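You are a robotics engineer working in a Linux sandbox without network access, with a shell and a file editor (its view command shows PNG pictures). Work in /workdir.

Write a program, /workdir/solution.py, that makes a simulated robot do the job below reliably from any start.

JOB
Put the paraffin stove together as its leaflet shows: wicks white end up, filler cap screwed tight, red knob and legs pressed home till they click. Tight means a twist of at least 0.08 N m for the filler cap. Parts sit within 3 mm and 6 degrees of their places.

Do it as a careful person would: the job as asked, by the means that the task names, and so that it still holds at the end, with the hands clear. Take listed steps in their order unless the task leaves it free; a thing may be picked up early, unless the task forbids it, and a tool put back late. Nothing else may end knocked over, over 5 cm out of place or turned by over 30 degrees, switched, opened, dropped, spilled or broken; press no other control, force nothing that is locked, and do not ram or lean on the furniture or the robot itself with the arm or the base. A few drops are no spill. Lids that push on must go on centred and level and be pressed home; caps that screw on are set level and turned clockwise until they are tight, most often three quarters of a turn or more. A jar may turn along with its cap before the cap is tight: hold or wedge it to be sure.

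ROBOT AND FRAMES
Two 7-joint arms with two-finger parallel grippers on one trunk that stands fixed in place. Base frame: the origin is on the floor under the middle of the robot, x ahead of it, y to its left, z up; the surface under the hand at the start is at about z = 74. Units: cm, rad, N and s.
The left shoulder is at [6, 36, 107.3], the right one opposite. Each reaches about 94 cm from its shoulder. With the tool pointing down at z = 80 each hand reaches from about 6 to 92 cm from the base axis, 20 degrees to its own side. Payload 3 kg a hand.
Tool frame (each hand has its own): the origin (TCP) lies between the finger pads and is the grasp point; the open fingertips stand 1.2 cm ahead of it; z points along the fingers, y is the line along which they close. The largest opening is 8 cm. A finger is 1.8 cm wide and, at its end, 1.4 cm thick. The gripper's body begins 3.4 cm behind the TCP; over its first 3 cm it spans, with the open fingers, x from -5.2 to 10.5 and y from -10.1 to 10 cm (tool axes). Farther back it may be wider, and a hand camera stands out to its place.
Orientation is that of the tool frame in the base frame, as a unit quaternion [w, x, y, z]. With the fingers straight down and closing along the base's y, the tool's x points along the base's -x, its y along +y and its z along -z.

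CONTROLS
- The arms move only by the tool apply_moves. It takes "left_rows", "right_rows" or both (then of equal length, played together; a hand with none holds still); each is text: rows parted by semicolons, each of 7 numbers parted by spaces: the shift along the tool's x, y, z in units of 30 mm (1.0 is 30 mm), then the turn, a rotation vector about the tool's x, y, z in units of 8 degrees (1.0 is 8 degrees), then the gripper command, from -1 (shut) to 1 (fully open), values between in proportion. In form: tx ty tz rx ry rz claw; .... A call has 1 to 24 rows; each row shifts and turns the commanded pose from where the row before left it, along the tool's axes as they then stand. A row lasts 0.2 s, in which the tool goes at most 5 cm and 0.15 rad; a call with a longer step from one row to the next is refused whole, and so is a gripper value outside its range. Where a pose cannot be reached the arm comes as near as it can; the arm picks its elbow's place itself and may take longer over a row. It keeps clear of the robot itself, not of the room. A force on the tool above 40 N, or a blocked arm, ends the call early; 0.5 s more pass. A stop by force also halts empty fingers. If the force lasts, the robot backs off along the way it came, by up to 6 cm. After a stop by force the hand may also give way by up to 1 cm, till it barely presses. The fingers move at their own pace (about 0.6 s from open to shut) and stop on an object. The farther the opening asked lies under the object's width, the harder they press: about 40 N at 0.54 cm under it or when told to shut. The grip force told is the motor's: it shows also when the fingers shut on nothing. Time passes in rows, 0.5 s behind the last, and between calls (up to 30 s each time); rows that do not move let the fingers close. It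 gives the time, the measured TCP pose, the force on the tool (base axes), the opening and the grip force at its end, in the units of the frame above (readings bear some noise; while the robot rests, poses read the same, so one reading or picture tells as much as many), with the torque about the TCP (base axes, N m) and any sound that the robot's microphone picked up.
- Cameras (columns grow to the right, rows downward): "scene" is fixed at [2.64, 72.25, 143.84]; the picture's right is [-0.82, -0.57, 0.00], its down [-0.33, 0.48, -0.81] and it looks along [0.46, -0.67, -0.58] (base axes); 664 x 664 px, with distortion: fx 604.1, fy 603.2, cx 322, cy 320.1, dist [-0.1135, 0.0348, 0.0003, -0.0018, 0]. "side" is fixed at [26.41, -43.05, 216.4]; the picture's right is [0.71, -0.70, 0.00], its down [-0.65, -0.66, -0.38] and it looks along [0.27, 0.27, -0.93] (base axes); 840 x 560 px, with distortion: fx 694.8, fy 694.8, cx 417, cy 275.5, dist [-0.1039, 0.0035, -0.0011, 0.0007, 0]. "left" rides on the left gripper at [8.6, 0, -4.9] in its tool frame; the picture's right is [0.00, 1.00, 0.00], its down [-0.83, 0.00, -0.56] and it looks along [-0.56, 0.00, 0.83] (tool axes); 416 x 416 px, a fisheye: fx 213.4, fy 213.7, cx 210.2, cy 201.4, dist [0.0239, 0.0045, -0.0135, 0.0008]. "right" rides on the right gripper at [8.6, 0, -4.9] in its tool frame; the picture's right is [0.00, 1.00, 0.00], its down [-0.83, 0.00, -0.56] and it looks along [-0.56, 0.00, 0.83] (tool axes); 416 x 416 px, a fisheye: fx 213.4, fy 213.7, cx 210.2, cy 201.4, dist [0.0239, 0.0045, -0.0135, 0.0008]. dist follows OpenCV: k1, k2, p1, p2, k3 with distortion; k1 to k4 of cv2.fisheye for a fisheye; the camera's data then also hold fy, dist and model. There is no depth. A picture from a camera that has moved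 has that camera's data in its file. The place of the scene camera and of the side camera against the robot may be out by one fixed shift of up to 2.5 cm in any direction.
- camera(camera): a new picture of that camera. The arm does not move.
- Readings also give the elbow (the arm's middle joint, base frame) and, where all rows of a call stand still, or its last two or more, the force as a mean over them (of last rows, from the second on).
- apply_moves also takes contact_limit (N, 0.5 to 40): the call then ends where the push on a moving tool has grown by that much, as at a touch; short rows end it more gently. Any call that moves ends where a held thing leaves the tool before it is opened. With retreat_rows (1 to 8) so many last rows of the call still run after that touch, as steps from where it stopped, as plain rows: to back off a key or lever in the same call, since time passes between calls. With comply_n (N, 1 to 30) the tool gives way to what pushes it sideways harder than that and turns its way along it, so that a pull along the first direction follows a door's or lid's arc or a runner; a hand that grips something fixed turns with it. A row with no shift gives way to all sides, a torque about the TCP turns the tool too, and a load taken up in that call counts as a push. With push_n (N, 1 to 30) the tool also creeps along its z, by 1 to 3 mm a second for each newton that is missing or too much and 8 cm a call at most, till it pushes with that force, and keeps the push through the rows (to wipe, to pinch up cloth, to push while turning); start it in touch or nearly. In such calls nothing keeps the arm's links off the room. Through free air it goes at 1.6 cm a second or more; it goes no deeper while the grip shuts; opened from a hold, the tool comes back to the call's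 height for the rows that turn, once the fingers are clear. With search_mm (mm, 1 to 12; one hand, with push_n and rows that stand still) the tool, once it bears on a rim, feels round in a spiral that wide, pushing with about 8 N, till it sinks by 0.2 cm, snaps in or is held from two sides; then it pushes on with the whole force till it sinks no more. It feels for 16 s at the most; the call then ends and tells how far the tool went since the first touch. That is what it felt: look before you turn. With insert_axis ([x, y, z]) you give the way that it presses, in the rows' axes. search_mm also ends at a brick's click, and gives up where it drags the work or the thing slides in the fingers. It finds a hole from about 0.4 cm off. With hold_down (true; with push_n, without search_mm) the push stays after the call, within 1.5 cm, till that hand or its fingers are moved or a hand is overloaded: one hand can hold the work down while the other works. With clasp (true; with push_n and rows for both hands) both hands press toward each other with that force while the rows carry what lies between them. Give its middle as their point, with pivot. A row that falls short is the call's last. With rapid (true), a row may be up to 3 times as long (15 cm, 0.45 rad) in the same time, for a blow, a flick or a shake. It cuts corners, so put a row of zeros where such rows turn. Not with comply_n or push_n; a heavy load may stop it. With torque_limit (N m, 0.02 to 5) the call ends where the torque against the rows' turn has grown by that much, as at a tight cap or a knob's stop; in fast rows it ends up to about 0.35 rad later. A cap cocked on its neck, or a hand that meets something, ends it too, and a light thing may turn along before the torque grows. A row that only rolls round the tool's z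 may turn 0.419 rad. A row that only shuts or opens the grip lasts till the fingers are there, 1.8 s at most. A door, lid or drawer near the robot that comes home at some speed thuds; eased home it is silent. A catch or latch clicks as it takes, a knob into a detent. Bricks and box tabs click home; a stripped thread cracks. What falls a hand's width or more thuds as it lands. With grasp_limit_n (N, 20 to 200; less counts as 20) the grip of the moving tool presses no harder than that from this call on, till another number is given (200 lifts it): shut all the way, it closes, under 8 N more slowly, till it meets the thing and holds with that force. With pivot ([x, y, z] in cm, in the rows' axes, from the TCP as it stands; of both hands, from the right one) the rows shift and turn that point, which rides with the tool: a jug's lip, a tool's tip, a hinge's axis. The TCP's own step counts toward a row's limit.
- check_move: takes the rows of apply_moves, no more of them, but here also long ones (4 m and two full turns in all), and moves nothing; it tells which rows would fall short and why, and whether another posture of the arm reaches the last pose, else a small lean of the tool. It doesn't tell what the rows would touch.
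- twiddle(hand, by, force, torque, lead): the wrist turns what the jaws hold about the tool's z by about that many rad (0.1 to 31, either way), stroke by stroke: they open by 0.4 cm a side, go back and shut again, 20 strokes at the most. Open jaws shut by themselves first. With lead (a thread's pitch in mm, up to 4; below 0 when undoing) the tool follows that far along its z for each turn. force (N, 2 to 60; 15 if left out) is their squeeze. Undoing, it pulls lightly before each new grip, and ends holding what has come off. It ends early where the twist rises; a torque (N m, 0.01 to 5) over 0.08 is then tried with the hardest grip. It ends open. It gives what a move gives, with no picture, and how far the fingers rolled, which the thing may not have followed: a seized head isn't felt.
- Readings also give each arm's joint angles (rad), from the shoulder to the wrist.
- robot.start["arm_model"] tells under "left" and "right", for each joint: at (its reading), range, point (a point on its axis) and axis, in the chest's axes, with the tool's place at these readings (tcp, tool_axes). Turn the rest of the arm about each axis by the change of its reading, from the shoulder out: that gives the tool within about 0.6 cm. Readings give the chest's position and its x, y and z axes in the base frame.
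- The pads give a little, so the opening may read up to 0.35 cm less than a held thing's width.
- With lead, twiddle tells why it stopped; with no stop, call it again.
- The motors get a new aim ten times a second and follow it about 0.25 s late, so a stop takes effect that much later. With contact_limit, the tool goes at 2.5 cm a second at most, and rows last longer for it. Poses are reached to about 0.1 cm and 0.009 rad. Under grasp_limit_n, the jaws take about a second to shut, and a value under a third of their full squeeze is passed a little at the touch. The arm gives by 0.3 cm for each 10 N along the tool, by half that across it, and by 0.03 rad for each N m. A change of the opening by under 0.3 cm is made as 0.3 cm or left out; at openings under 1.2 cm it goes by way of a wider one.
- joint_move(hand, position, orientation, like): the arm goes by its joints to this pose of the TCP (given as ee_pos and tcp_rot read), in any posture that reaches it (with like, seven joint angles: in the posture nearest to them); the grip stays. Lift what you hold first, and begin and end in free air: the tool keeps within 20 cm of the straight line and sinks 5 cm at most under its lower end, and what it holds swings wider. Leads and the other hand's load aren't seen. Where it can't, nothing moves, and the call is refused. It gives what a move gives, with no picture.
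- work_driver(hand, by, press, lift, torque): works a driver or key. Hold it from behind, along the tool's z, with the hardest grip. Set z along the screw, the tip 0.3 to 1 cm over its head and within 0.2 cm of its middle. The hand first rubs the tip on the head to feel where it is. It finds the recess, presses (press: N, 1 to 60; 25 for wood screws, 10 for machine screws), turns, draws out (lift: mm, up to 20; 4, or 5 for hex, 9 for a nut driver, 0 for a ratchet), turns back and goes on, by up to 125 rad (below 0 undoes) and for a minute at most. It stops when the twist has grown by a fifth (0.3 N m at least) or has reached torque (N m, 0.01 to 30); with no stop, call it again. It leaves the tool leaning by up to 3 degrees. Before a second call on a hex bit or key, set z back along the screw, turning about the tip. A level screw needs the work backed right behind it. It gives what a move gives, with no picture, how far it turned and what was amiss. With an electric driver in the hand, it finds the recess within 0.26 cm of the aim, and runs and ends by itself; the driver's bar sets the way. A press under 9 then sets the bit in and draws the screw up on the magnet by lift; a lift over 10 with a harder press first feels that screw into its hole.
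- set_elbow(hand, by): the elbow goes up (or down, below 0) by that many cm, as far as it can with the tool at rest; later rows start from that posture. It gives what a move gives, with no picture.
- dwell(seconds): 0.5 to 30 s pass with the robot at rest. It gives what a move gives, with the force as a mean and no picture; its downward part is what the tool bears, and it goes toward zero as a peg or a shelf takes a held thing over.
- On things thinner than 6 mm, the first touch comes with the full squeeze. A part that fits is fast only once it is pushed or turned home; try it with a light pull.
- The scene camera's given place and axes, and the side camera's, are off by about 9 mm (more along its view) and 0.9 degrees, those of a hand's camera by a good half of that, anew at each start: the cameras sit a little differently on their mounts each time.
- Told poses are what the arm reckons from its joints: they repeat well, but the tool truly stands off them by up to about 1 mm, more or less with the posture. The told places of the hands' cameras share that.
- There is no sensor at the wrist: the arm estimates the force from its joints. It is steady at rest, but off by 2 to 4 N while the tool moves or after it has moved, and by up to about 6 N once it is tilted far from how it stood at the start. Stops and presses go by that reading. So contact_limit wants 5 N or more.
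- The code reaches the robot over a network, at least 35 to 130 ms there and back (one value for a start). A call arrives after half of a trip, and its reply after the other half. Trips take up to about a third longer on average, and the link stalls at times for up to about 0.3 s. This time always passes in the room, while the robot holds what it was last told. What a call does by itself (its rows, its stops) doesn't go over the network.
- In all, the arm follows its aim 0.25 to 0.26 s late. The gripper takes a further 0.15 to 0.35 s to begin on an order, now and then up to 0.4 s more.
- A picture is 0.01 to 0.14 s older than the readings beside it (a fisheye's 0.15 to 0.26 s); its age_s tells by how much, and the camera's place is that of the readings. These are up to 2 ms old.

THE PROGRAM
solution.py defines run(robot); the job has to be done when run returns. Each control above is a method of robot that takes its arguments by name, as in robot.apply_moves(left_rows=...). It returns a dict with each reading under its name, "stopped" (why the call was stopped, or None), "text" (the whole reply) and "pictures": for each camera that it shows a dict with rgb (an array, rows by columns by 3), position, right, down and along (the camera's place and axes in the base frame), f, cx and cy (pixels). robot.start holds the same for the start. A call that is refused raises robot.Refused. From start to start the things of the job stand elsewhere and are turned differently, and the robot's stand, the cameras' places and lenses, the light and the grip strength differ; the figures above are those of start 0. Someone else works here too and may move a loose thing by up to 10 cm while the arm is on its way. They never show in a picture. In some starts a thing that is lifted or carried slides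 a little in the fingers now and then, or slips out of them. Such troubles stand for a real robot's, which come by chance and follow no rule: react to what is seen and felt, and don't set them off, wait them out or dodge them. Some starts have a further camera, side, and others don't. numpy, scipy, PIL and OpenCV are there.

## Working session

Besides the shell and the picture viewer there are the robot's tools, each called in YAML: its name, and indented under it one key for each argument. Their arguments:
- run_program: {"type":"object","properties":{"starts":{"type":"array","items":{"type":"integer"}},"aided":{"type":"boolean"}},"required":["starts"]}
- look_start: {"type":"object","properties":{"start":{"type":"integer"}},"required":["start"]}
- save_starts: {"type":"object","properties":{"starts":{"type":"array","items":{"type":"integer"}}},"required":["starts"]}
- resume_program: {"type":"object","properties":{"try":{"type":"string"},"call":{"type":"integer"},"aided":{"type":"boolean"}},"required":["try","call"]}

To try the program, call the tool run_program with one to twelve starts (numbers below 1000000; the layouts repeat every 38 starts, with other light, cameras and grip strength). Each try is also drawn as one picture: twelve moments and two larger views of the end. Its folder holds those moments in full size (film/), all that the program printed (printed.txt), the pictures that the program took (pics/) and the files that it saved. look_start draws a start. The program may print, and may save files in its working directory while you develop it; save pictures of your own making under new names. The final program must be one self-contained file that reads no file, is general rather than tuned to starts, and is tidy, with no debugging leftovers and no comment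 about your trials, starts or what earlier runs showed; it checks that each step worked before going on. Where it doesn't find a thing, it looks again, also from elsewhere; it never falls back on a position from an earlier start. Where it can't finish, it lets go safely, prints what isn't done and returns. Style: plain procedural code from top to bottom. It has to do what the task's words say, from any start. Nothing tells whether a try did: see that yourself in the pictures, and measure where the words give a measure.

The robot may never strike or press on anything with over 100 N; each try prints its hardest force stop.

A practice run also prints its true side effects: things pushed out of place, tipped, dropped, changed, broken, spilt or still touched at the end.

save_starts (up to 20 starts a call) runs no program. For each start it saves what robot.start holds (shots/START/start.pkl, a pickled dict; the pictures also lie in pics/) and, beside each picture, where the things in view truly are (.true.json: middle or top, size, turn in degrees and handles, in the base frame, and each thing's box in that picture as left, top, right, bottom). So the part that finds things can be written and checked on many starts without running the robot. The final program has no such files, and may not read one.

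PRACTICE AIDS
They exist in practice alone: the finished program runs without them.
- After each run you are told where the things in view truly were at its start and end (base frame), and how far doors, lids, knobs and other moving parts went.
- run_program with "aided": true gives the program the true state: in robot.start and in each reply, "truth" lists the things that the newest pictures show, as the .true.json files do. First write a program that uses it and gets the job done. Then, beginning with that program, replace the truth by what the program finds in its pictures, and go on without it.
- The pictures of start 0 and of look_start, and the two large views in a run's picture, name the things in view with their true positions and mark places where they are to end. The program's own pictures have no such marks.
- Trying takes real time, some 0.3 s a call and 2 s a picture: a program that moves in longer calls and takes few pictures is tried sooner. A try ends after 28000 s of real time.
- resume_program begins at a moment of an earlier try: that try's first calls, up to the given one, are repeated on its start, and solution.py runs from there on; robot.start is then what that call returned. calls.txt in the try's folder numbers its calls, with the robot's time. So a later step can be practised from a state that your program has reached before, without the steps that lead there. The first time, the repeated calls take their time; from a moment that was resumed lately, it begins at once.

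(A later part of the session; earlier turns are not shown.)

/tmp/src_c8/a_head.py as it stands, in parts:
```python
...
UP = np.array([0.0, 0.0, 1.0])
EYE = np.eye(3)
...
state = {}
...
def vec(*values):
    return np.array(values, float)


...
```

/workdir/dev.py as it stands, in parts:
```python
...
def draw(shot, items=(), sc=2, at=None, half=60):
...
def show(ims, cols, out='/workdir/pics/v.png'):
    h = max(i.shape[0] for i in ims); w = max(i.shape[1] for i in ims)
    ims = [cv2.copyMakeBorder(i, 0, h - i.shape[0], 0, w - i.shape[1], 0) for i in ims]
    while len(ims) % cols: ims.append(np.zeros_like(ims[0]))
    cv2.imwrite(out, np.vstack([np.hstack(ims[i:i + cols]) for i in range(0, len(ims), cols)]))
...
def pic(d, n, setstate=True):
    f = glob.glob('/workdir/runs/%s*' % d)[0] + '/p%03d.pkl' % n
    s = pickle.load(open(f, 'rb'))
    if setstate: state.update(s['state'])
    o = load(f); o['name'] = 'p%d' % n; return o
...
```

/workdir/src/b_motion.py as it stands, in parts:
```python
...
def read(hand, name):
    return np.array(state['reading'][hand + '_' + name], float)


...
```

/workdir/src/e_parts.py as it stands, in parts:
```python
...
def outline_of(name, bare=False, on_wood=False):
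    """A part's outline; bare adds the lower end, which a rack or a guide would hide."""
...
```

View /workdir/pics/v.png

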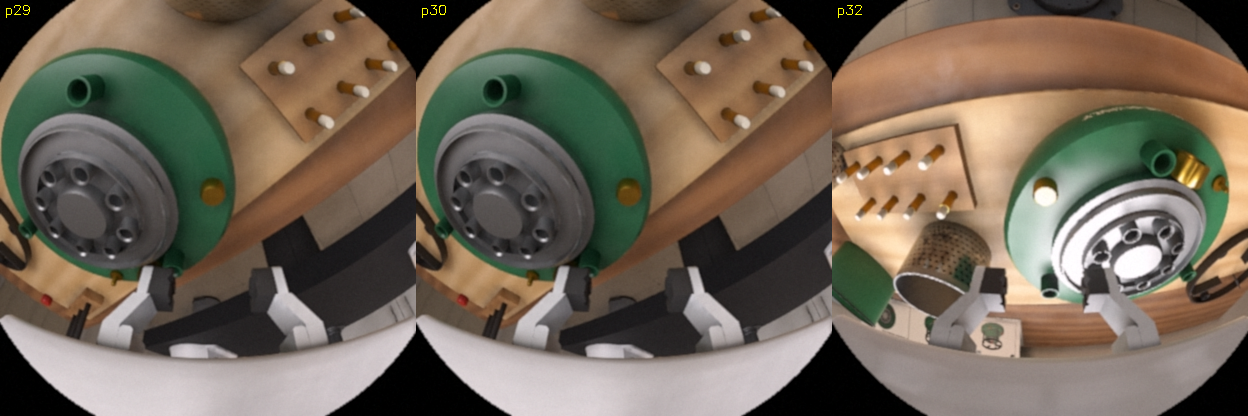

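```bash
cd /workdir && cat > /tmp/q.py <<'EOF'
exec(open('/workdir/dev.py').read())
ims=[]
for n in (117,118):
    s=pic('044_start31',n); ims.append(draw(s,sc=1))
s=pic('044_start37',110)
src=sorted(state['loose']['leg'],key=lambda p:p[0][1])[0]
ims.append(draw(s,[(outline_of('leg'),src),(outline_of('leg'),(vec(51.79,18.33,75.2),EYE))],sc=2,at=src[0]+UP*8,half=104))
show(ims,3)
EOF
python3 /tmp/q.py; awk '$1>1140 && $1<1168' runs/044_start31/joints.txt | cut -c1-140 | awk '{print $1,$2,$11,$12,$13}'; awk '$1>1062 && $1<1100' runs/044_start37/log.txt | cut -c1-150
```

```text
1142 left 48.510 34.150 92.950
1143 left 48.600 34.160 91.010
1144 left 48.510 34.160 90.980
1147 left 48.620 34.290 86.520
1149 left 48.570 34.120 85.450
1151 left 48.570 34.130 85.460
1153 left 48.540 34.120 88.460
1158 left 46.080 -4.910 104.530
1161 left 46.060 -4.800 104.990
1166 left 45.920 -4.740 95.750
1167 left 45.920 -4.740 95.760
1067 p110 pick leg [51.79 18.33 75.2 ] shift [-0.1   0.71  0.  ] 0.74
1075 p110 grip 1.13
1090 p112 held [-0.06 -0.   -0.03] [ 0. -0. -0.] 0.71
1090 p112 tank [ 60.32 -10.43  75.19] shift [ 0.05 -0.09 -0.01] 0.0009 0.75
1095 p112   spy over [([64.9, -18.4, 89.1], 0)] thought [ 64.94 -18.35  89.21] [([60.3, -10.4, 79.1], -90.0)]
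1099 p112 touch [ 0.05 -0.    0.2 ]
```

View /workdir/pics/v.png

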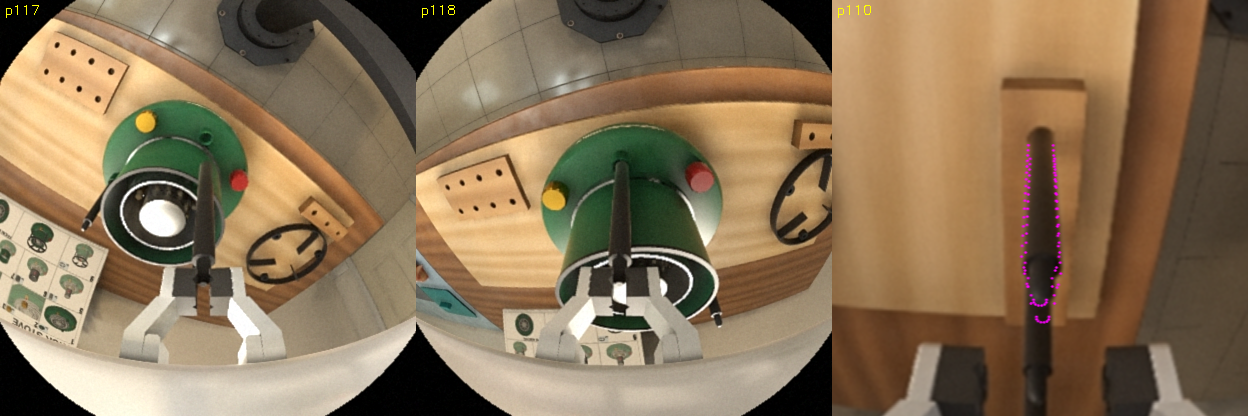

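```bash
cd /workdir; ls; wc -l src/*; cat build.sh; cat src/dbg.py
```

```text
__pycache__
ba0.py
build.sh
dev.py
dims.py
ed.py
ev.py
geo0.pkl
geo0.py
hh.py
hs.py
jj.py
knobs.py
lg.sh
mont.py
pics
pl.py
reg.py
rs.sh
runs
shots
sm.py
solution.py
src
st.py
start0
t1.py
t2.py
t3.py
t4.py
tab.py
tab2.py
tab3.py
vis0.py
   126 src/a_head.py
   145 src/b_motion.py
    39 src/base0.py
   289 src/c_camera.py
   103 src/d_tank.py
    54 src/dbg.py
    25 src/e1.py
     8 src/e10.py
    27 src/e11.py
     6 src/e12.py
     8 src/e13.py
    24 src/e14.py
    29 src/e2.py
    30 src/e3.py
    17 src/e4.py
    25 src/e5.py
    39 src/e6.py
    19 src/e7.py
    13 src/e8.py
    24 src/e9.py
   142 src/e_parts.py
   210 src/f_find.py
   181 src/g_room.py
   198 src/h_plan.py
   138 src/i_look.py
   497 src/j_work.py
  2416 total
#!/bin/bash
# build.sh [extra files in src]  -> solution.py
cd /workdir; cat src/[a-z]_*.py > solution.py; for f in "$@"; do cat src/$f.py >> solution.py; done; python3 -m py_compile solution.py


import pickle, time
np.set_printoptions(precision=2, suppress=True, linewidth=200)
DBG = dict(n=0, calls=0, log=open('log.txt', 'w'))
def note(*a):
    print('%4.0f' % state['reading'].get('time_s', 0), 'p%d' % DBG['n'], *a, file=DBG['log'], flush=True)
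def look(hand):
    r = state['robot'].camera(camera=hand); s = make_shot(hand, r['pictures'][hand])
    DBG['n'] += 1
    d = {k: v for k, v in s.items() if k not in ('layers', 'clear', 'rgb')}
    d['raw'] = np.array(r['pictures'][hand]['rgb']).astype(np.uint8); d['truth'] = r.get('truth'); d['state'] = snapshot()
    pickle.dump(d, open('p%03d.pkl' % DBG['n'], 'wb'))
    return s
def snapshot():
    return pickle.loads(pickle.dumps({k: v for k, v in state.items() if k not in ('robot', 'reading')}))
def checkpoint():
    pickle.dump(snapshot(), open('cp_%02d.pkl' % len(state['done']), 'wb')); note('checkpoint', len(state['done']))
def brief():
    skip = ('time_s', 'left_', 'right_', 'chest', 'left joints', 'right joints', 'stopped in', 'truth')
    return ' | '.join(l for l in state['reading']['text'].split('\n') if not l.startswith(skip))[:300]
def tell_plan(item, source, plan):
    c, hand, grip, pk, pt = plan
    note('PLAN', item, hand, 'cost %.2f' % c, 'src', source[0], 'tilt %.2f' % tilt_of(source), 'grip', grip[0], 'lean %.2f' % angle(-UP, grip[1][:, 2]),
         'yaws %.2f %.2f' % (yaw_and_lean(hand, pk)[0], yaw_and_lean(hand, pt)[0]), 'stretch %.1f %.1f' % (stretch(hand, pk), stretch(hand, pt)))
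TN = {'filler cap': 'filler cap', 'wick': 'wick', 'leg': 'stove leg', 'inner sleeve': 'inner flame sleeve', 'outer sleeve': 'outer flame sleeve', 'heat shield': 'heat shield', 'pan support': 'pan support', 'red knob': 'knob'}
def spy(label, name, hand):
    if 'truth' not in state['robot'].start: return
    T = state['robot'].camera(camera=hand).get('truth') or []
    p = tool(hand)[0]
    c = sorted((t for t in T if TN[name] in t['name']), key=lambda t: norm(np.array(t['centre']) - p))[:1]
    note('  spy', label, [(t['centre'], t['tilt']) for t in c], 'thought', middle_of(name, compose(tool(hand), state['held'][1])) if state['held'] else '', [(t['centre'], t['yaw']) for t in T if 'tank' in t['name']])
ATTEMPTS = 5
def resume():
    import os
    if not os.path.exists('/workdir/resume.txt') or state['robot'].start['time_s'] < 1: return False
    d, n = open('/workdir/resume.txt').read().split()
    state.update(pickle.load(open('/workdir/runs/%s/cp_%02d.pkl' % (d, int(n)), 'rb'))); call('dwell', seconds=0.5); note('checkpoint', 0); return True
_call = call
DBG['j'] = open('joints.txt', 'w')
def call(name, **arguments):
    r = _call(name, **arguments)
    for h in SIDE:
        if h + '_rows' in arguments or arguments.get('hand') == h:
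            print('%.0f' % r['time_s'], h, name, *['%.3f' % v for v in [*r[h + '_joint angles'], *r[h + '_ee_pos'], *r[h + '_tcp_rot'], *r[h + '_elbow']]], 'short' if 'out of reach' in r['text'] else '', file=DBG['j'], flush=True)
    return r
def in_reach(hand, poses):
    rows = rows_through(hand, poses, 200.0, 1.1)
    try: t = state['robot'].check_move(**{hand + '_rows': as_text(hand, rows)})['text']
    except state['robot'].Refused as e: t = str(e)
    ok = 'every row is in reach' in t
    DBG['calls'] = 0 if ok else DBG['calls'] + 1
    if 0 < DBG['calls'] < 4: note('NOTE CM', hand, len(rows), [p[0].round(0).tolist() for p in poses], t.split('truth')[0][:300].replace('\n', ' | '))
    return ok
```

```bash
cd /workdir; cat src/a_head.py src/b_motion.py src/c_camera.py
```

```text
"""Puts the wick stove together in the order of its leaflet. Lengths are in cm, angles in rad."""
import math

import cv2
import numpy as np
from scipy.ndimage import map_coordinates
from scipy.spatial.transform import Rotation

UP = np.array([0.0, 0.0, 1.0])
EYE = np.eye(3)
DOWN = np.diag([-1.0, 1.0, -1.0])
SIDE = {'left': 1.0, 'right': -1.0}
OTHER = {'left': 'right', 'right': 'left'}
TABLE, BOARD = 74.0, 75.2
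BOARD_HALF = (16.45, 42.9)
CRUISE, ALOFT = 88.5, 120.0
LENS = np.array([8.6, 0.0, -4.9])
FAR = 1e3
CELL = 0.3
STROKE = math.pi / 3
THIRD = 2 * math.pi / 3
WOOD = np.array([0.40, 0.35, 0.25])

# Places on the tank: radius, bearing in degrees and height above its foot.
MIDDLE = (0.0, 0.0, 0.0)
NECK = (10.2, -40.0, 6.4)
SPINDLE = (10.2, -140.0, 6.8)
TUBES = [(3.9, 22.5 + 45.0 * k, 7.8) for k in range(8)]
SOCKETS = [(9.2, 30.0 + 120.0 * k, 7.2) for k in range(3)]

# Weights of red, green and blue. Wood comes to about zero in 'red' and 'brass'; grey and white are below zero in 'brass'.
TINTS = {'light': np.array([1.0, 1.0, 1.0]), 'green': np.array([-3.0, 3.0, 0.0]), 'red': np.array([3.0, -6.0, 3.0]),
         'brass': np.array([0.0, 3.0, -4.2]), 'blue': np.array([0.0, 0.0, 3.0])}

state = {}


class Trouble(Exception):
    """A step went wrong and has to be begun again."""


# ---------------------------------------------------------------- geometry

def vec(*values):
    return np.array(values, float)


def norm(v):
    return float(np.linalg.norm(v))


def unit(v):
    return np.asarray(v, float) / (norm(v) + 1e-12)


def turn(w):
    return Rotation.from_rotvec(w).as_matrix()


def turn_of(R):
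    return Rotation.from_matrix(R).as_rotvec()


def swing(a, b):
    """The shortest rotation that takes direction a to direction b."""
    axis = np.cross(a, b)
    if norm(axis) < 1e-9:
        axis = np.cross(a, [0.6, 0.8, 0.0])
    return turn(unit(axis) * angle(a, b))


def angle(a, b):
    return math.acos(np.clip(unit(a) @ unit(b), -1.0, 1.0))


def wrap(a):
    return (a + math.pi) % (2 * math.pi) - math.pi


def flat(a):
    return vec(math.cos(a), math.sin(a), 0.0)


def bearing(v):
    return math.atan2(v[1], v[0])


def at_height(p, z):
    return vec(p[0], p[1], z)


def spun(a):
    return np.array([[math.cos(a), -math.sin(a), 0.0], [math.sin(a), math.cos(a), 0.0], [0.0, 0.0, 1.0]])


def upright(yaw):
    """Fingers straight down, the camera looking along the given bearing."""
    return spun(yaw) @ DOWN


def compose(outer, inner):
    return outer[0] + outer[1] @ inner[0], outer[1] @ inner[1]


def inverse(pose):
    return -pose[1].T @ pose[0], pose[1].T


def raised(pose, by):
    return pose[0] + UP * by, pose[1]


def pointing(axis):
    """A frame with z along the axis and y level."""
    return spun(bearing(axis)) @ turn([0.0, angle(UP, axis), 0.0])


def polar(place):
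    return place[0] * flat(math.radians(place[1])) + UP * place[2]


def on_tank(place):
    p, R = state['tank']
    return p + R @ polar(place)


# ---------------------------------------------------------------- moving
# A pose is a pair of a position and a rotation matrix.

def call(name, **arguments):
    try:
        state['reading'] = getattr(state['robot'], name)(**arguments)
    except state['robot'].Refused as refusal:
        raise Trouble(str(refusal))
    state['heard'] += ' ' + str(state['reading'].get('heard') or '')
    return state['reading']


def read(hand, name):
    return np.array(state['reading'][hand + '_' + name], float)


def tool(hand):
    w, x, y, z = read(hand, 'tcp_rot')
    return read(hand, 'ee_pos'), Rotation.from_quat([x, y, z, w]).as_matrix()


def shoulder(hand):
    return vec(6.0, 36.0 * SIDE[hand], 107.3)


def easy_yaw(hand, p):
    """The yaw in the middle of the wrist's range."""
    return bearing(p - shoulder(hand)) - 0.8 * SIDE[hand]


def wrist(hand, pose):
    p, R = pose
    behind_hand = p - 20.7 * R[:, 2]
    way = shoulder(hand) - behind_hand
    return behind_hand + 8.8 * unit(way - (way @ R[:, 2]) * R[:, 2])


def stretch(hand, pose):
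    return norm(wrist(hand, pose) - shoulder(hand))


def bend(hand, pose):
    """How far the tool is bent down from the line of the forearm, with the elbow up."""
    way, z = wrist(hand, pose) - shoulder(hand), pose[1][:, 2]
    at_wrist = math.acos(np.clip((39.3 ** 2 - 32.7 ** 2 + way @ way) / (2 * 39.3 * norm(way)), -1.0, 1.0))
    return math.pi - angle(UP, way) - at_wrist - 0.21 - math.atan2(z @ flat(bearing(way)), -z[2])


def yaw_and_lean(hand, pose):
    """Splits an orientation into a yaw within the wrist's range and a lean from the vertical."""
    p, R = pose
    lean = swing(-UP, R[:, 2])
    return easy_yaw(hand, p) + wrap(bearing(-(lean.T @ R)[:, 0]) - easy_yaw(hand, p)), turn_of(lean)


def between(hand, start, end, step, sweep=0.145):
    """The poses of a straight move, in steps no longer than step and sweep."""
    (yaw0, lean0), (yaw1, lean1) = yaw_and_lean(hand, start), yaw_and_lean(hand, end)
    if abs(wrap(yaw1 - yaw0)) < 0.3:
        yaw1 = yaw0 + wrap(yaw1 - yaw0)
    count = max(1, math.ceil(max(norm(end[0] - start[0]) / step, (abs(yaw1 - yaw0) + norm(lean1 - lean0)) / sweep)))
    return [(start[0] + (end[0] - start[0]) * t, turn(lean0 + (lean1 - lean0) * t) @ upright(yaw0 + (yaw1 - yaw0) * t))
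            for t in np.arange(1, count + 1) / count]


def rows_through(hand, poses, step, sweep=0.145):
    path = [tool(hand)]
    for pose in poses:
        path += between(hand, path[-1], pose, step, sweep)
    return [np.r_[R0.T @ (p1 - p0) / 3.0, turn_of(R0.T @ R1) / math.radians(8)]
            for (p0, R0), (p1, R1) in zip(path, path[1:])]


def as_text(hand, rows):
    claw = state['jaws'][hand] / 4.0 - 1.0
    return '; '.join(' '.join('%.5f' % v for v in [*row, claw]) for row in rows)


def play(hand, rows, **options):
    for k in range(0, len(rows), 24):
        reply = call('apply_moves', **{hand + '_rows': as_text(hand, rows[k:k + 24])}, **options)
        if reply['stopped'] or 'out of reach' in reply['text']:
            break
    return reply


def still(count):
    return [np.zeros(6)] * count


def in_reach(hand, poses):
    rows = rows_through(hand, poses, 200.0, 1.1)
    try:
        return 'every row is in reach' in state['robot'].check_move(**{hand + '_rows': as_text(hand, rows)})['text']
    except state['robot'].Refused:
        return False


def touch(hand, pose, step, limit):
    """Moves until the push on the tool has grown by the limit; tells whether it has."""
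    stopped = play(hand, rows_through(hand, [pose], step) + still(2), contact_limit=limit)['stopped']
    if stopped and 'left the tool' in stopped:
        raise Trouble(stopped)
    return bool(stopped)


def height_over(hand, pose):
    return tool(hand)[0][2] - pose[0][2]


def misses(hand, pose):
    p, R = tool(hand)
    return max(norm(p - pose[0]), 10 * norm(turn_of(R.T @ pose[1])))


def move(hand, *poses, step=4.0, **options):
    """Goes through the poses in straight lines."""
    for way in (poses, poses[-1:]):
        stopped = play(hand, rows_through(hand, way, step) + still(2), **options)['stopped']
        if stopped:
            raise Trouble(stopped)
        if misses(hand, poses[-1]) < 0.6:
            return
        if misses(hand, poses[-1]) > 2.0:
            break
    raise Trouble('the %s hand did not get to its place' % hand)


def lower(hand, pose, step, limit):
    """Goes down to a pose, feeling for things in the way; a first stop may be the arm's own friction."""
    if touch(hand, pose, step, limit):
        note('NOTE stop', tool(hand)[0] - pose[0], read(hand, 'ft_force'), state['reading']['stopped'][:20], round(stretch(hand, pose), 1))
        move(hand, raised(tool(hand), 0.5), step=0.5)
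        move(hand, pose, step=0.3, contact_limit=25)
        note('NOTE then', tool(hand)[0] - pose[0], read(hand, 'ft_force'))
    elif misses(hand, pose) > 0.6:
        raise Trouble('the %s hand did not get down to its place' % hand)


def jaws(hand, width):
    state['jaws'][hand] = float(np.clip(width, 0.0, 8.0))
    play(hand, still(4))
    return float(read(hand, 'opening'))


# ---------------------------------------------------------------- seeing

def make_shot(hand, picture):
    rgb = cv2.GaussianBlur(np.asarray(picture['rgb'], np.float32), (0, 0), 0.6) * state['balance'][hand]
    shot = {'hand': hand, 'rgb': rgb, 'tool': tool(hand), 'gap': float(read(hand, 'opening')),
            'eye': np.array(picture['position'], float),
            'axes': np.array([picture['right'], picture['down'], picture['along']], float).T,
            'focus': vec(picture['f'], picture['fy']), 'centre': vec(picture['cx'], picture['cy']),
            'lens': np.array(picture['dist'], float), 'layers': {}}
    shot['clear'] = clear_view(shot)
    return shot


def look(hand):
    return make_shot(hand, state['robot'].camera(camera=hand)['pictures'][hand])


def tint(shot, name):
    """How much of a colour each pixel has, whatever its brightness."""
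    return (shot['rgb'] @ TINTS[name] / (shot['rgb'].sum(2) + 30.0)).astype(np.float32)


def camera(shot):
    """The camera's true place and axes: the told ones, corrected by how it sits on its mount."""
    mount = state['mount'][shot['hand']]
    return shot['eye'] + shot['axes'] @ mount[:3], shot['axes'] @ turn(mount[3:])


def lens_gain(shot, theta):
    k, t = shot['lens'], theta * theta
    return 1 + t * (k[0] + t * (k[1] + t * (k[2] + t * k[3])))


def project(shot, points):
    eye, axes = camera(shot)
    q = (np.asarray(points) - eye) @ axes
    radius = np.hypot(q[..., 0], q[..., 1]) + 1e-9
    theta = np.minimum(np.arctan2(radius, q[..., 2]), 1.45)
    return q[..., :2] * (theta * lens_gain(shot, theta) / radius)[..., None] * shot['focus'] + shot['centre']


def sight(shot, pixels):
    """The directions in which the pixels look."""
    q = (np.asarray(pixels, float) - shot['centre']) / shot['focus']
    radius = np.linalg.norm(q, axis=-1) + 1e-9
    theta = radius
    for _ in range(6):
        theta = radius / lens_gain(shot, np.minimum(theta, 1.45))
    rays = np.concatenate([q * (np.sin(theta) / radius)[..., None], np.cos(theta)[..., None]], -1)
    return rays @ camera(shot)[1].T


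def on_level(shot, pixels, z):
    eye, rays = camera(shot)[0], sight(shot, pixels)
    return eye + rays * ((z - eye[2]) / np.minimum(rays[..., 2], -0.05))[..., None]


def corners(xs, ys, zs):
    return np.array([[x, y, z] for x in xs for y in ys for z in zs], float)


def clear_view(shot):
    """The part of a picture that neither the lens's rim nor the hand itself covers."""
    height, width = shot['rgb'].shape[:2]
    mask = np.zeros((height, width), np.uint8)
    cv2.circle(mask, tuple(int(v) for v in shot['centre']), int(1.09 * shot['focus'][0]), 1, -1)
    mask[:3], mask[:, :3], mask[:, -3:] = 0, 0, 0
    p, R = shot['tool']
    half = shot['gap'] / 2
    edge = project(shot, p + np.array([[3.0, y, -3.3] for y in np.linspace(-12, 12, 13)]) @ R.T)
    cv2.fillPoly(mask, [np.vstack([edge, [[width * 2, height], [-width, height]]]).astype(np.int32)], 0)
    for side in (-1, 1):
        tip = corners((-1, 1), (side * (half - 0.05), side * (half + 1.55)), (1.3, -1.0))
        root = corners((-1.1, 1.1), (side * (half + 0.4), side * (half + 3.0)), (-2.0, -3.6))
        for piece in (tip, np.vstack([tip[1::2], root])):
            cv2.fillConvexPoly(mask, cv2.convexHull(project(shot, p + piece @ R.T).astype(np.int32)), 0)
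    return mask.astype(np.float32)


def sample(image, pixels):
    if image.ndim == 3:
        return np.stack([sample(image[..., k], pixels) for k in range(3)], -1)
    return map_coordinates(image, [pixels[..., 1], pixels[..., 0]], order=1, mode='constant')


def ramp(values, low, high):
    return np.clip((values - low) / (high - low), 0.0, 1.0).astype(np.float32)


def layer(shot, name):
    """How well each pixel matches a kind of surface, from 0 to 1."""
    if name not in shot['layers']:
        red, green, brass = (tint(shot, colour) for colour in ('red', 'green', 'brass'))
        light = np.log(shot['rgb'].sum(2) + 20.0)
        if name == 'dark':
            hollow = cv2.morphologyEx(light, cv2.MORPH_BLACKHAT, np.ones((25, 25), np.uint8))
            match = ramp(hollow, 0.25, 0.7) * ramp(green, 0.15, 0.05) * ramp(brass, 0.15, 0.0)
        elif name == 'rim':
            blue = np.log(shot['rgb'][..., 2] + 15.0)
            match = ramp(cv2.morphologyEx(blue, cv2.MORPH_TOPHAT, np.ones((7, 7), np.uint8)), 0.08, 0.3)
        else:
            match = {'red': ramp(red, 0.45, 0.9), 'green': ramp(green, 0.0, 0.2), 'pale': ramp(brass, -0.1, -0.25),
                     'brass': ramp(brass, 0.22, 0.45) * ramp(green, 0.12, 0.02) * ramp(red, 0.1, -0.1),
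                     'wood': ramp(brass, -0.2, -0.1) * ramp(green, 0.02, -0.05),
                     'light': ramp(light, 5.0, 6.7)}[name]
        shot['layers'][name] = match
    return shot['layers'][name]


# ---------------------------------------------------------------- searching the table
# A mark is (kind of surface, height above the board, weight, shape); a shape is a ring's radii or a box's bounds.

def grid(middle, reach):
    """Ground points round a middle, as rows along x and columns along y."""
    xs, ys = (middle[k] + np.arange(-reach[k], reach[k] + CELL / 2, CELL) for k in (0, 1))
    return np.stack([*np.meshgrid(xs, ys, indexing='ij'), np.zeros((len(xs), len(ys)))], -1)


def from_above(shots, name, points):
    """A kind of surface laid over points of one height and summed over the shots, and the sum of their weights."""
    total, weight = 0.0, 0.0
    for shot in shots:
        pixels = project(shot, points).astype(np.float32)
        ways = camera(shot)[0] - points
        seen = cv2.remap(shot['clear'], pixels, None, cv2.INTER_LINEAR)
        seen = seen * (np.maximum(ways[..., 2], 0.0) / np.linalg.norm(ways, axis=-1)) ** 2
        total, weight = total + seen * cv2.remap(layer(shot, name), pixels, None, cv2.INTER_LINEAR), weight + seen
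    return total / (weight + 1e-3), np.minimum(weight / 0.3, 1.0)


def kernel(shape, heading):
    cells = math.ceil((shape[1] if len(shape) == 2 else math.hypot(*np.abs(shape).reshape(2, 2).max(1))) / CELL)
    x, y = np.meshgrid(*[np.arange(-cells, cells + 1) * CELL] * 2, indexing='ij')
    u, v = x * math.cos(heading) + y * math.sin(heading), y * math.cos(heading) - x * math.sin(heading)
    if len(shape) == 2:
        inside = (np.hypot(u, v) >= shape[0]) & (np.hypot(u, v) <= shape[1])
    else:
        inside = (u >= shape[0]) & (u <= shape[1]) & (v >= shape[2]) & (v <= shape[3])
    return inside.astype(np.float32) / inside.sum()


def hunt(shots, marks, points, headings=(0.0,), allowed=True, count=1, apart=2.5):
    """The places where the marks show best, as (score, point, heading)."""
    plans = {(name, z): from_above(shots, name, points + UP * (BOARD + z)) for name, z in {m[:2] for m in marks}}
    scores = np.zeros((len(headings), *points.shape[:2]))
    for k, heading in enumerate(headings):
        for name, z, weight, shape in marks:
            match, seen = plans[name, z]
            total, share = (cv2.filter2D(np.float32(image), -1, kernel(shape, heading), borderType=cv2.BORDER_CONSTANT)
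                            for image in (match * seen, seen))
            scores[k] += weight * total / np.maximum(share, 0.6)
    best = np.where(allowed, scores.max(0), -9.0)
    found = []
    for _ in range(count):
        i, j = np.unravel_index(np.argmax(best), best.shape)
        found.append((float(best[i, j]), points[i, j], headings[scores[:, i, j].argmax()]))
        best[np.linalg.norm(points - points[i, j], axis=-1) < apart] = -9.0
    return found


# ---------------------------------------------------------------- fitting outlines to pictures
# An outline is a list of curves in a part's own frame: (tint, kind, points, tangents, outward normals).
# The kind is +1 where the tint is higher inside, -1 where it is lower and 'line' for a thin bright line.
# The tint 'any' takes every change of colour for an edge.

def circle(middle, radius, count):
    a = (np.arange(count) + 0.5) * 2 * math.pi / max(count, 1)
    normals = np.stack([np.cos(a), np.sin(a), 0 * a], 1)
    return middle + radius * normals, np.cross(UP, normals), normals


def stroke(start, end, normal, count):
    return np.linspace(start, end, count), np.tile(unit(end - start), (count, 1)), np.tile(normal, (count, 1))


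def joined(curves):
    return tuple(np.concatenate(column) for column in zip(*curves))


def only(curve, keep):
    return tuple(array[keep] for array in curve)


def facing(eye, curve):
    return ((eye - curve[0]) * curve[2]).sum(1) > 0


def cylinder(eye, radius, low, high, count, ends=(True, True), sides=8):
    """The silhouette of a cylinder round the z axis."""
    pieces = []
    for z, sign, wanted in ((low, -1, ends[0]), (high, 1, ends[1])):
        points, tangents, normals = rim = circle(UP * z, radius, count)
        keep = (facing(eye, rim) != ((eye[2] - z) * sign > 0)) & wanted
        pieces.append((points[keep], tangents[keep], normals[keep] + sign * UP))
    distance = math.hypot(eye[0], eye[1])
    for side in (-1, 1) if distance > 1.1 * radius else ():
        normal = flat(bearing(eye) + side * math.acos(radius / distance))
        inset = (high - low) / sides / 2
        pieces.append(stroke(radius * normal + UP * (low + inset), radius * normal + UP * (high - inset), normal, sides))
    return joined(pieces)


def behind(eye, points, foot, axis, radius, length):
    """Which points a cylinder hides from the eye."""
    start = eye - foot
    ways = points - eye
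    h0, dh = start @ axis, ways @ axis + 1e-9
    a, b = start - h0 * axis, ways - np.outer(dh, axis)
    ends = np.sort(np.stack([-h0 / dh, (length - h0) / dh]), 0)
    low, high = np.maximum(ends[0], 0.0), np.minimum(ends[1], 0.985)
    t = np.clip(-(b @ a) / ((b * b).sum(1) + 1e-9), low, np.maximum(low, high))
    return (low < high) & (np.linalg.norm(a + t[:, None] * b, axis=1) < radius)


def edges(shot, outline, pose, reach, screens):
    """Looks across the outline for edges: the points, the pixels they move per cm, the gaps and their weights."""
    p, R = pose
    eye = camera(shot)[0]
    steps = np.arange(-reach - 2, reach + 2.01, 0.5)
    found = [(np.zeros((0, 3)), np.zeros((0, 3)), np.zeros(0), np.zeros(0))]
    for name, kind, points, tangents, normals in outline((eye - p) @ R):
        points = p + points @ R.T
        pixels = project(shot, points)
        keep = sample(shot['clear'], pixels) > 0.99
        for screen in shot.get('screens', screens):
            keep &= ~behind(eye, points, *screen)
        if not keep.any():
            continue
        points, pixels, tangents, normals = points[keep], pixels[keep], tangents[keep] @ R.T, normals[keep] @ R.T
        rates = (project(shot, points[:, None] + 0.01 * np.eye(3)) - pixels[:, None]) / 0.01
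        along = np.einsum('ni,nij->nj', tangents, rates)
        across = np.stack([along[:, 1], -along[:, 0]], 1) / (np.linalg.norm(along, axis=1)[:, None] + 1e-9)
        across *= np.where(np.einsum('ni,nij,nj->n', normals, rates, across) < 0, -1.0, 1.0)[:, None]
        zoom = np.maximum(1.0, 15.0 / np.linalg.norm(points - eye, axis=1))[:, None]
        line = pixels[:, None] + steps[:, None] * (across * zoom)[:, None]
        colours = sample(shot['rgb'], line)
        colours = colours / (colours.sum(2).mean(1) + 60.0)[:, None, None]
        if name == 'any':
            fall = colours[:, 2:-6] - colours[:, 6:-2]
            response = np.abs(fall.sum(2)) / 2 + 3 * np.abs(fall - fall.mean(2, keepdims=True)).sum(2)
        elif kind == 'line':
            response = (2 * colours[:, 4:-4] - colours[:, :-8] - colours[:, 8:]) @ TINTS[name]
        else:
            response = (colours[:, 2:-6] - colours[:, 6:-2]) @ TINTS[name] * kind
        response = response * (sample(shot['clear'], line[:, 4:-4]) > 0.99)
        offsets = steps[4:-4]
        best = np.clip((response * np.exp(-0.7 * (offsets / reach) ** 2)).argmax(1), 1, len(offsets) - 2)
        a, b, c = (response[np.arange(len(best)), best + k] for k in (-1, 0, 1))
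        gaps = offsets[best] + 0.25 * np.clip((c - a) / np.maximum(2 * b - a - c, 1e-6), -2, 2)
        weights = ramp(b, 0.02, 0.12) * (b > np.maximum(a, c) - 0.1 * b)
        found.append((points, np.einsum('nij,nj->ni', rates, across / zoom), gaps, weights))
    return joined(found)


def fit(shots, outline, pose, slack, reaches=(8, 5, 3, 2, 2), screens=(), about=None, mount=False):
    """Moves a pose until its outline lies on the pictures' edges; returns it and the share of edges that agree.

    slack tells how far the pose may be off, in shift and in turn, along and about the frame given as about.
    With mount the camera's seat on the hand is fitted too.
    """
    p, R = pose
    pivot, frame = about or (p, np.eye(3))
    hand = shots[0]['hand']
    slack = np.r_[slack, [0.7] * 3 + [0.012] * 3] if mount else np.array(slack, float)
    moved = np.r_[np.zeros(6), state['mount'][hand]][:len(slack)]
    for reach in reaches:
        blocks = []
        for shot in shots:
            points, rates, gaps, weights = edges(shot, outline, (p, R), reach, screens)
            eye, axes = camera(shot)
            J = np.hstack([rates @ frame, np.cross(points - pivot, rates) @ frame,
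                           -rates @ axes, -np.cross(points - eye, rates) @ axes])
            blocks.append((J[:, :len(slack)], gaps, weights))
        J, gaps, weights = joined(blocks)
        if len(gaps) < 8:
            return (p, R), 0.0
        change = np.zeros(len(slack))
        for scale in (reach, reach / 2, reach / 3, reach / 4, reach / 4):
            w = weights / (1 + ((gaps - J @ change) / scale) ** 2) ** 2 / max(1.0, reach / 2)
            change = np.linalg.solve(J.T @ (J * w[:, None]) + np.diag(slack ** -2.0),
                                     J.T @ (w * gaps) - moved / slack ** 2)
        shift, twist, moved = frame @ change[:3], turn(frame @ change[3:6]), moved + change
        p, R, pivot = pivot + twist @ (p - pivot) + shift, twist @ R, pivot + shift
        if mount:
            state['mount'][hand] = moved[6:]
    whole = sum(len(curve[2]) for shot in shots for curve in outline((camera(shot)[0] - p) @ R))
    return (p, R), float(np.sum(weights * (np.abs(gaps - J @ change) < 0.9)) / max(len(gaps), 0.3 * whole))
```

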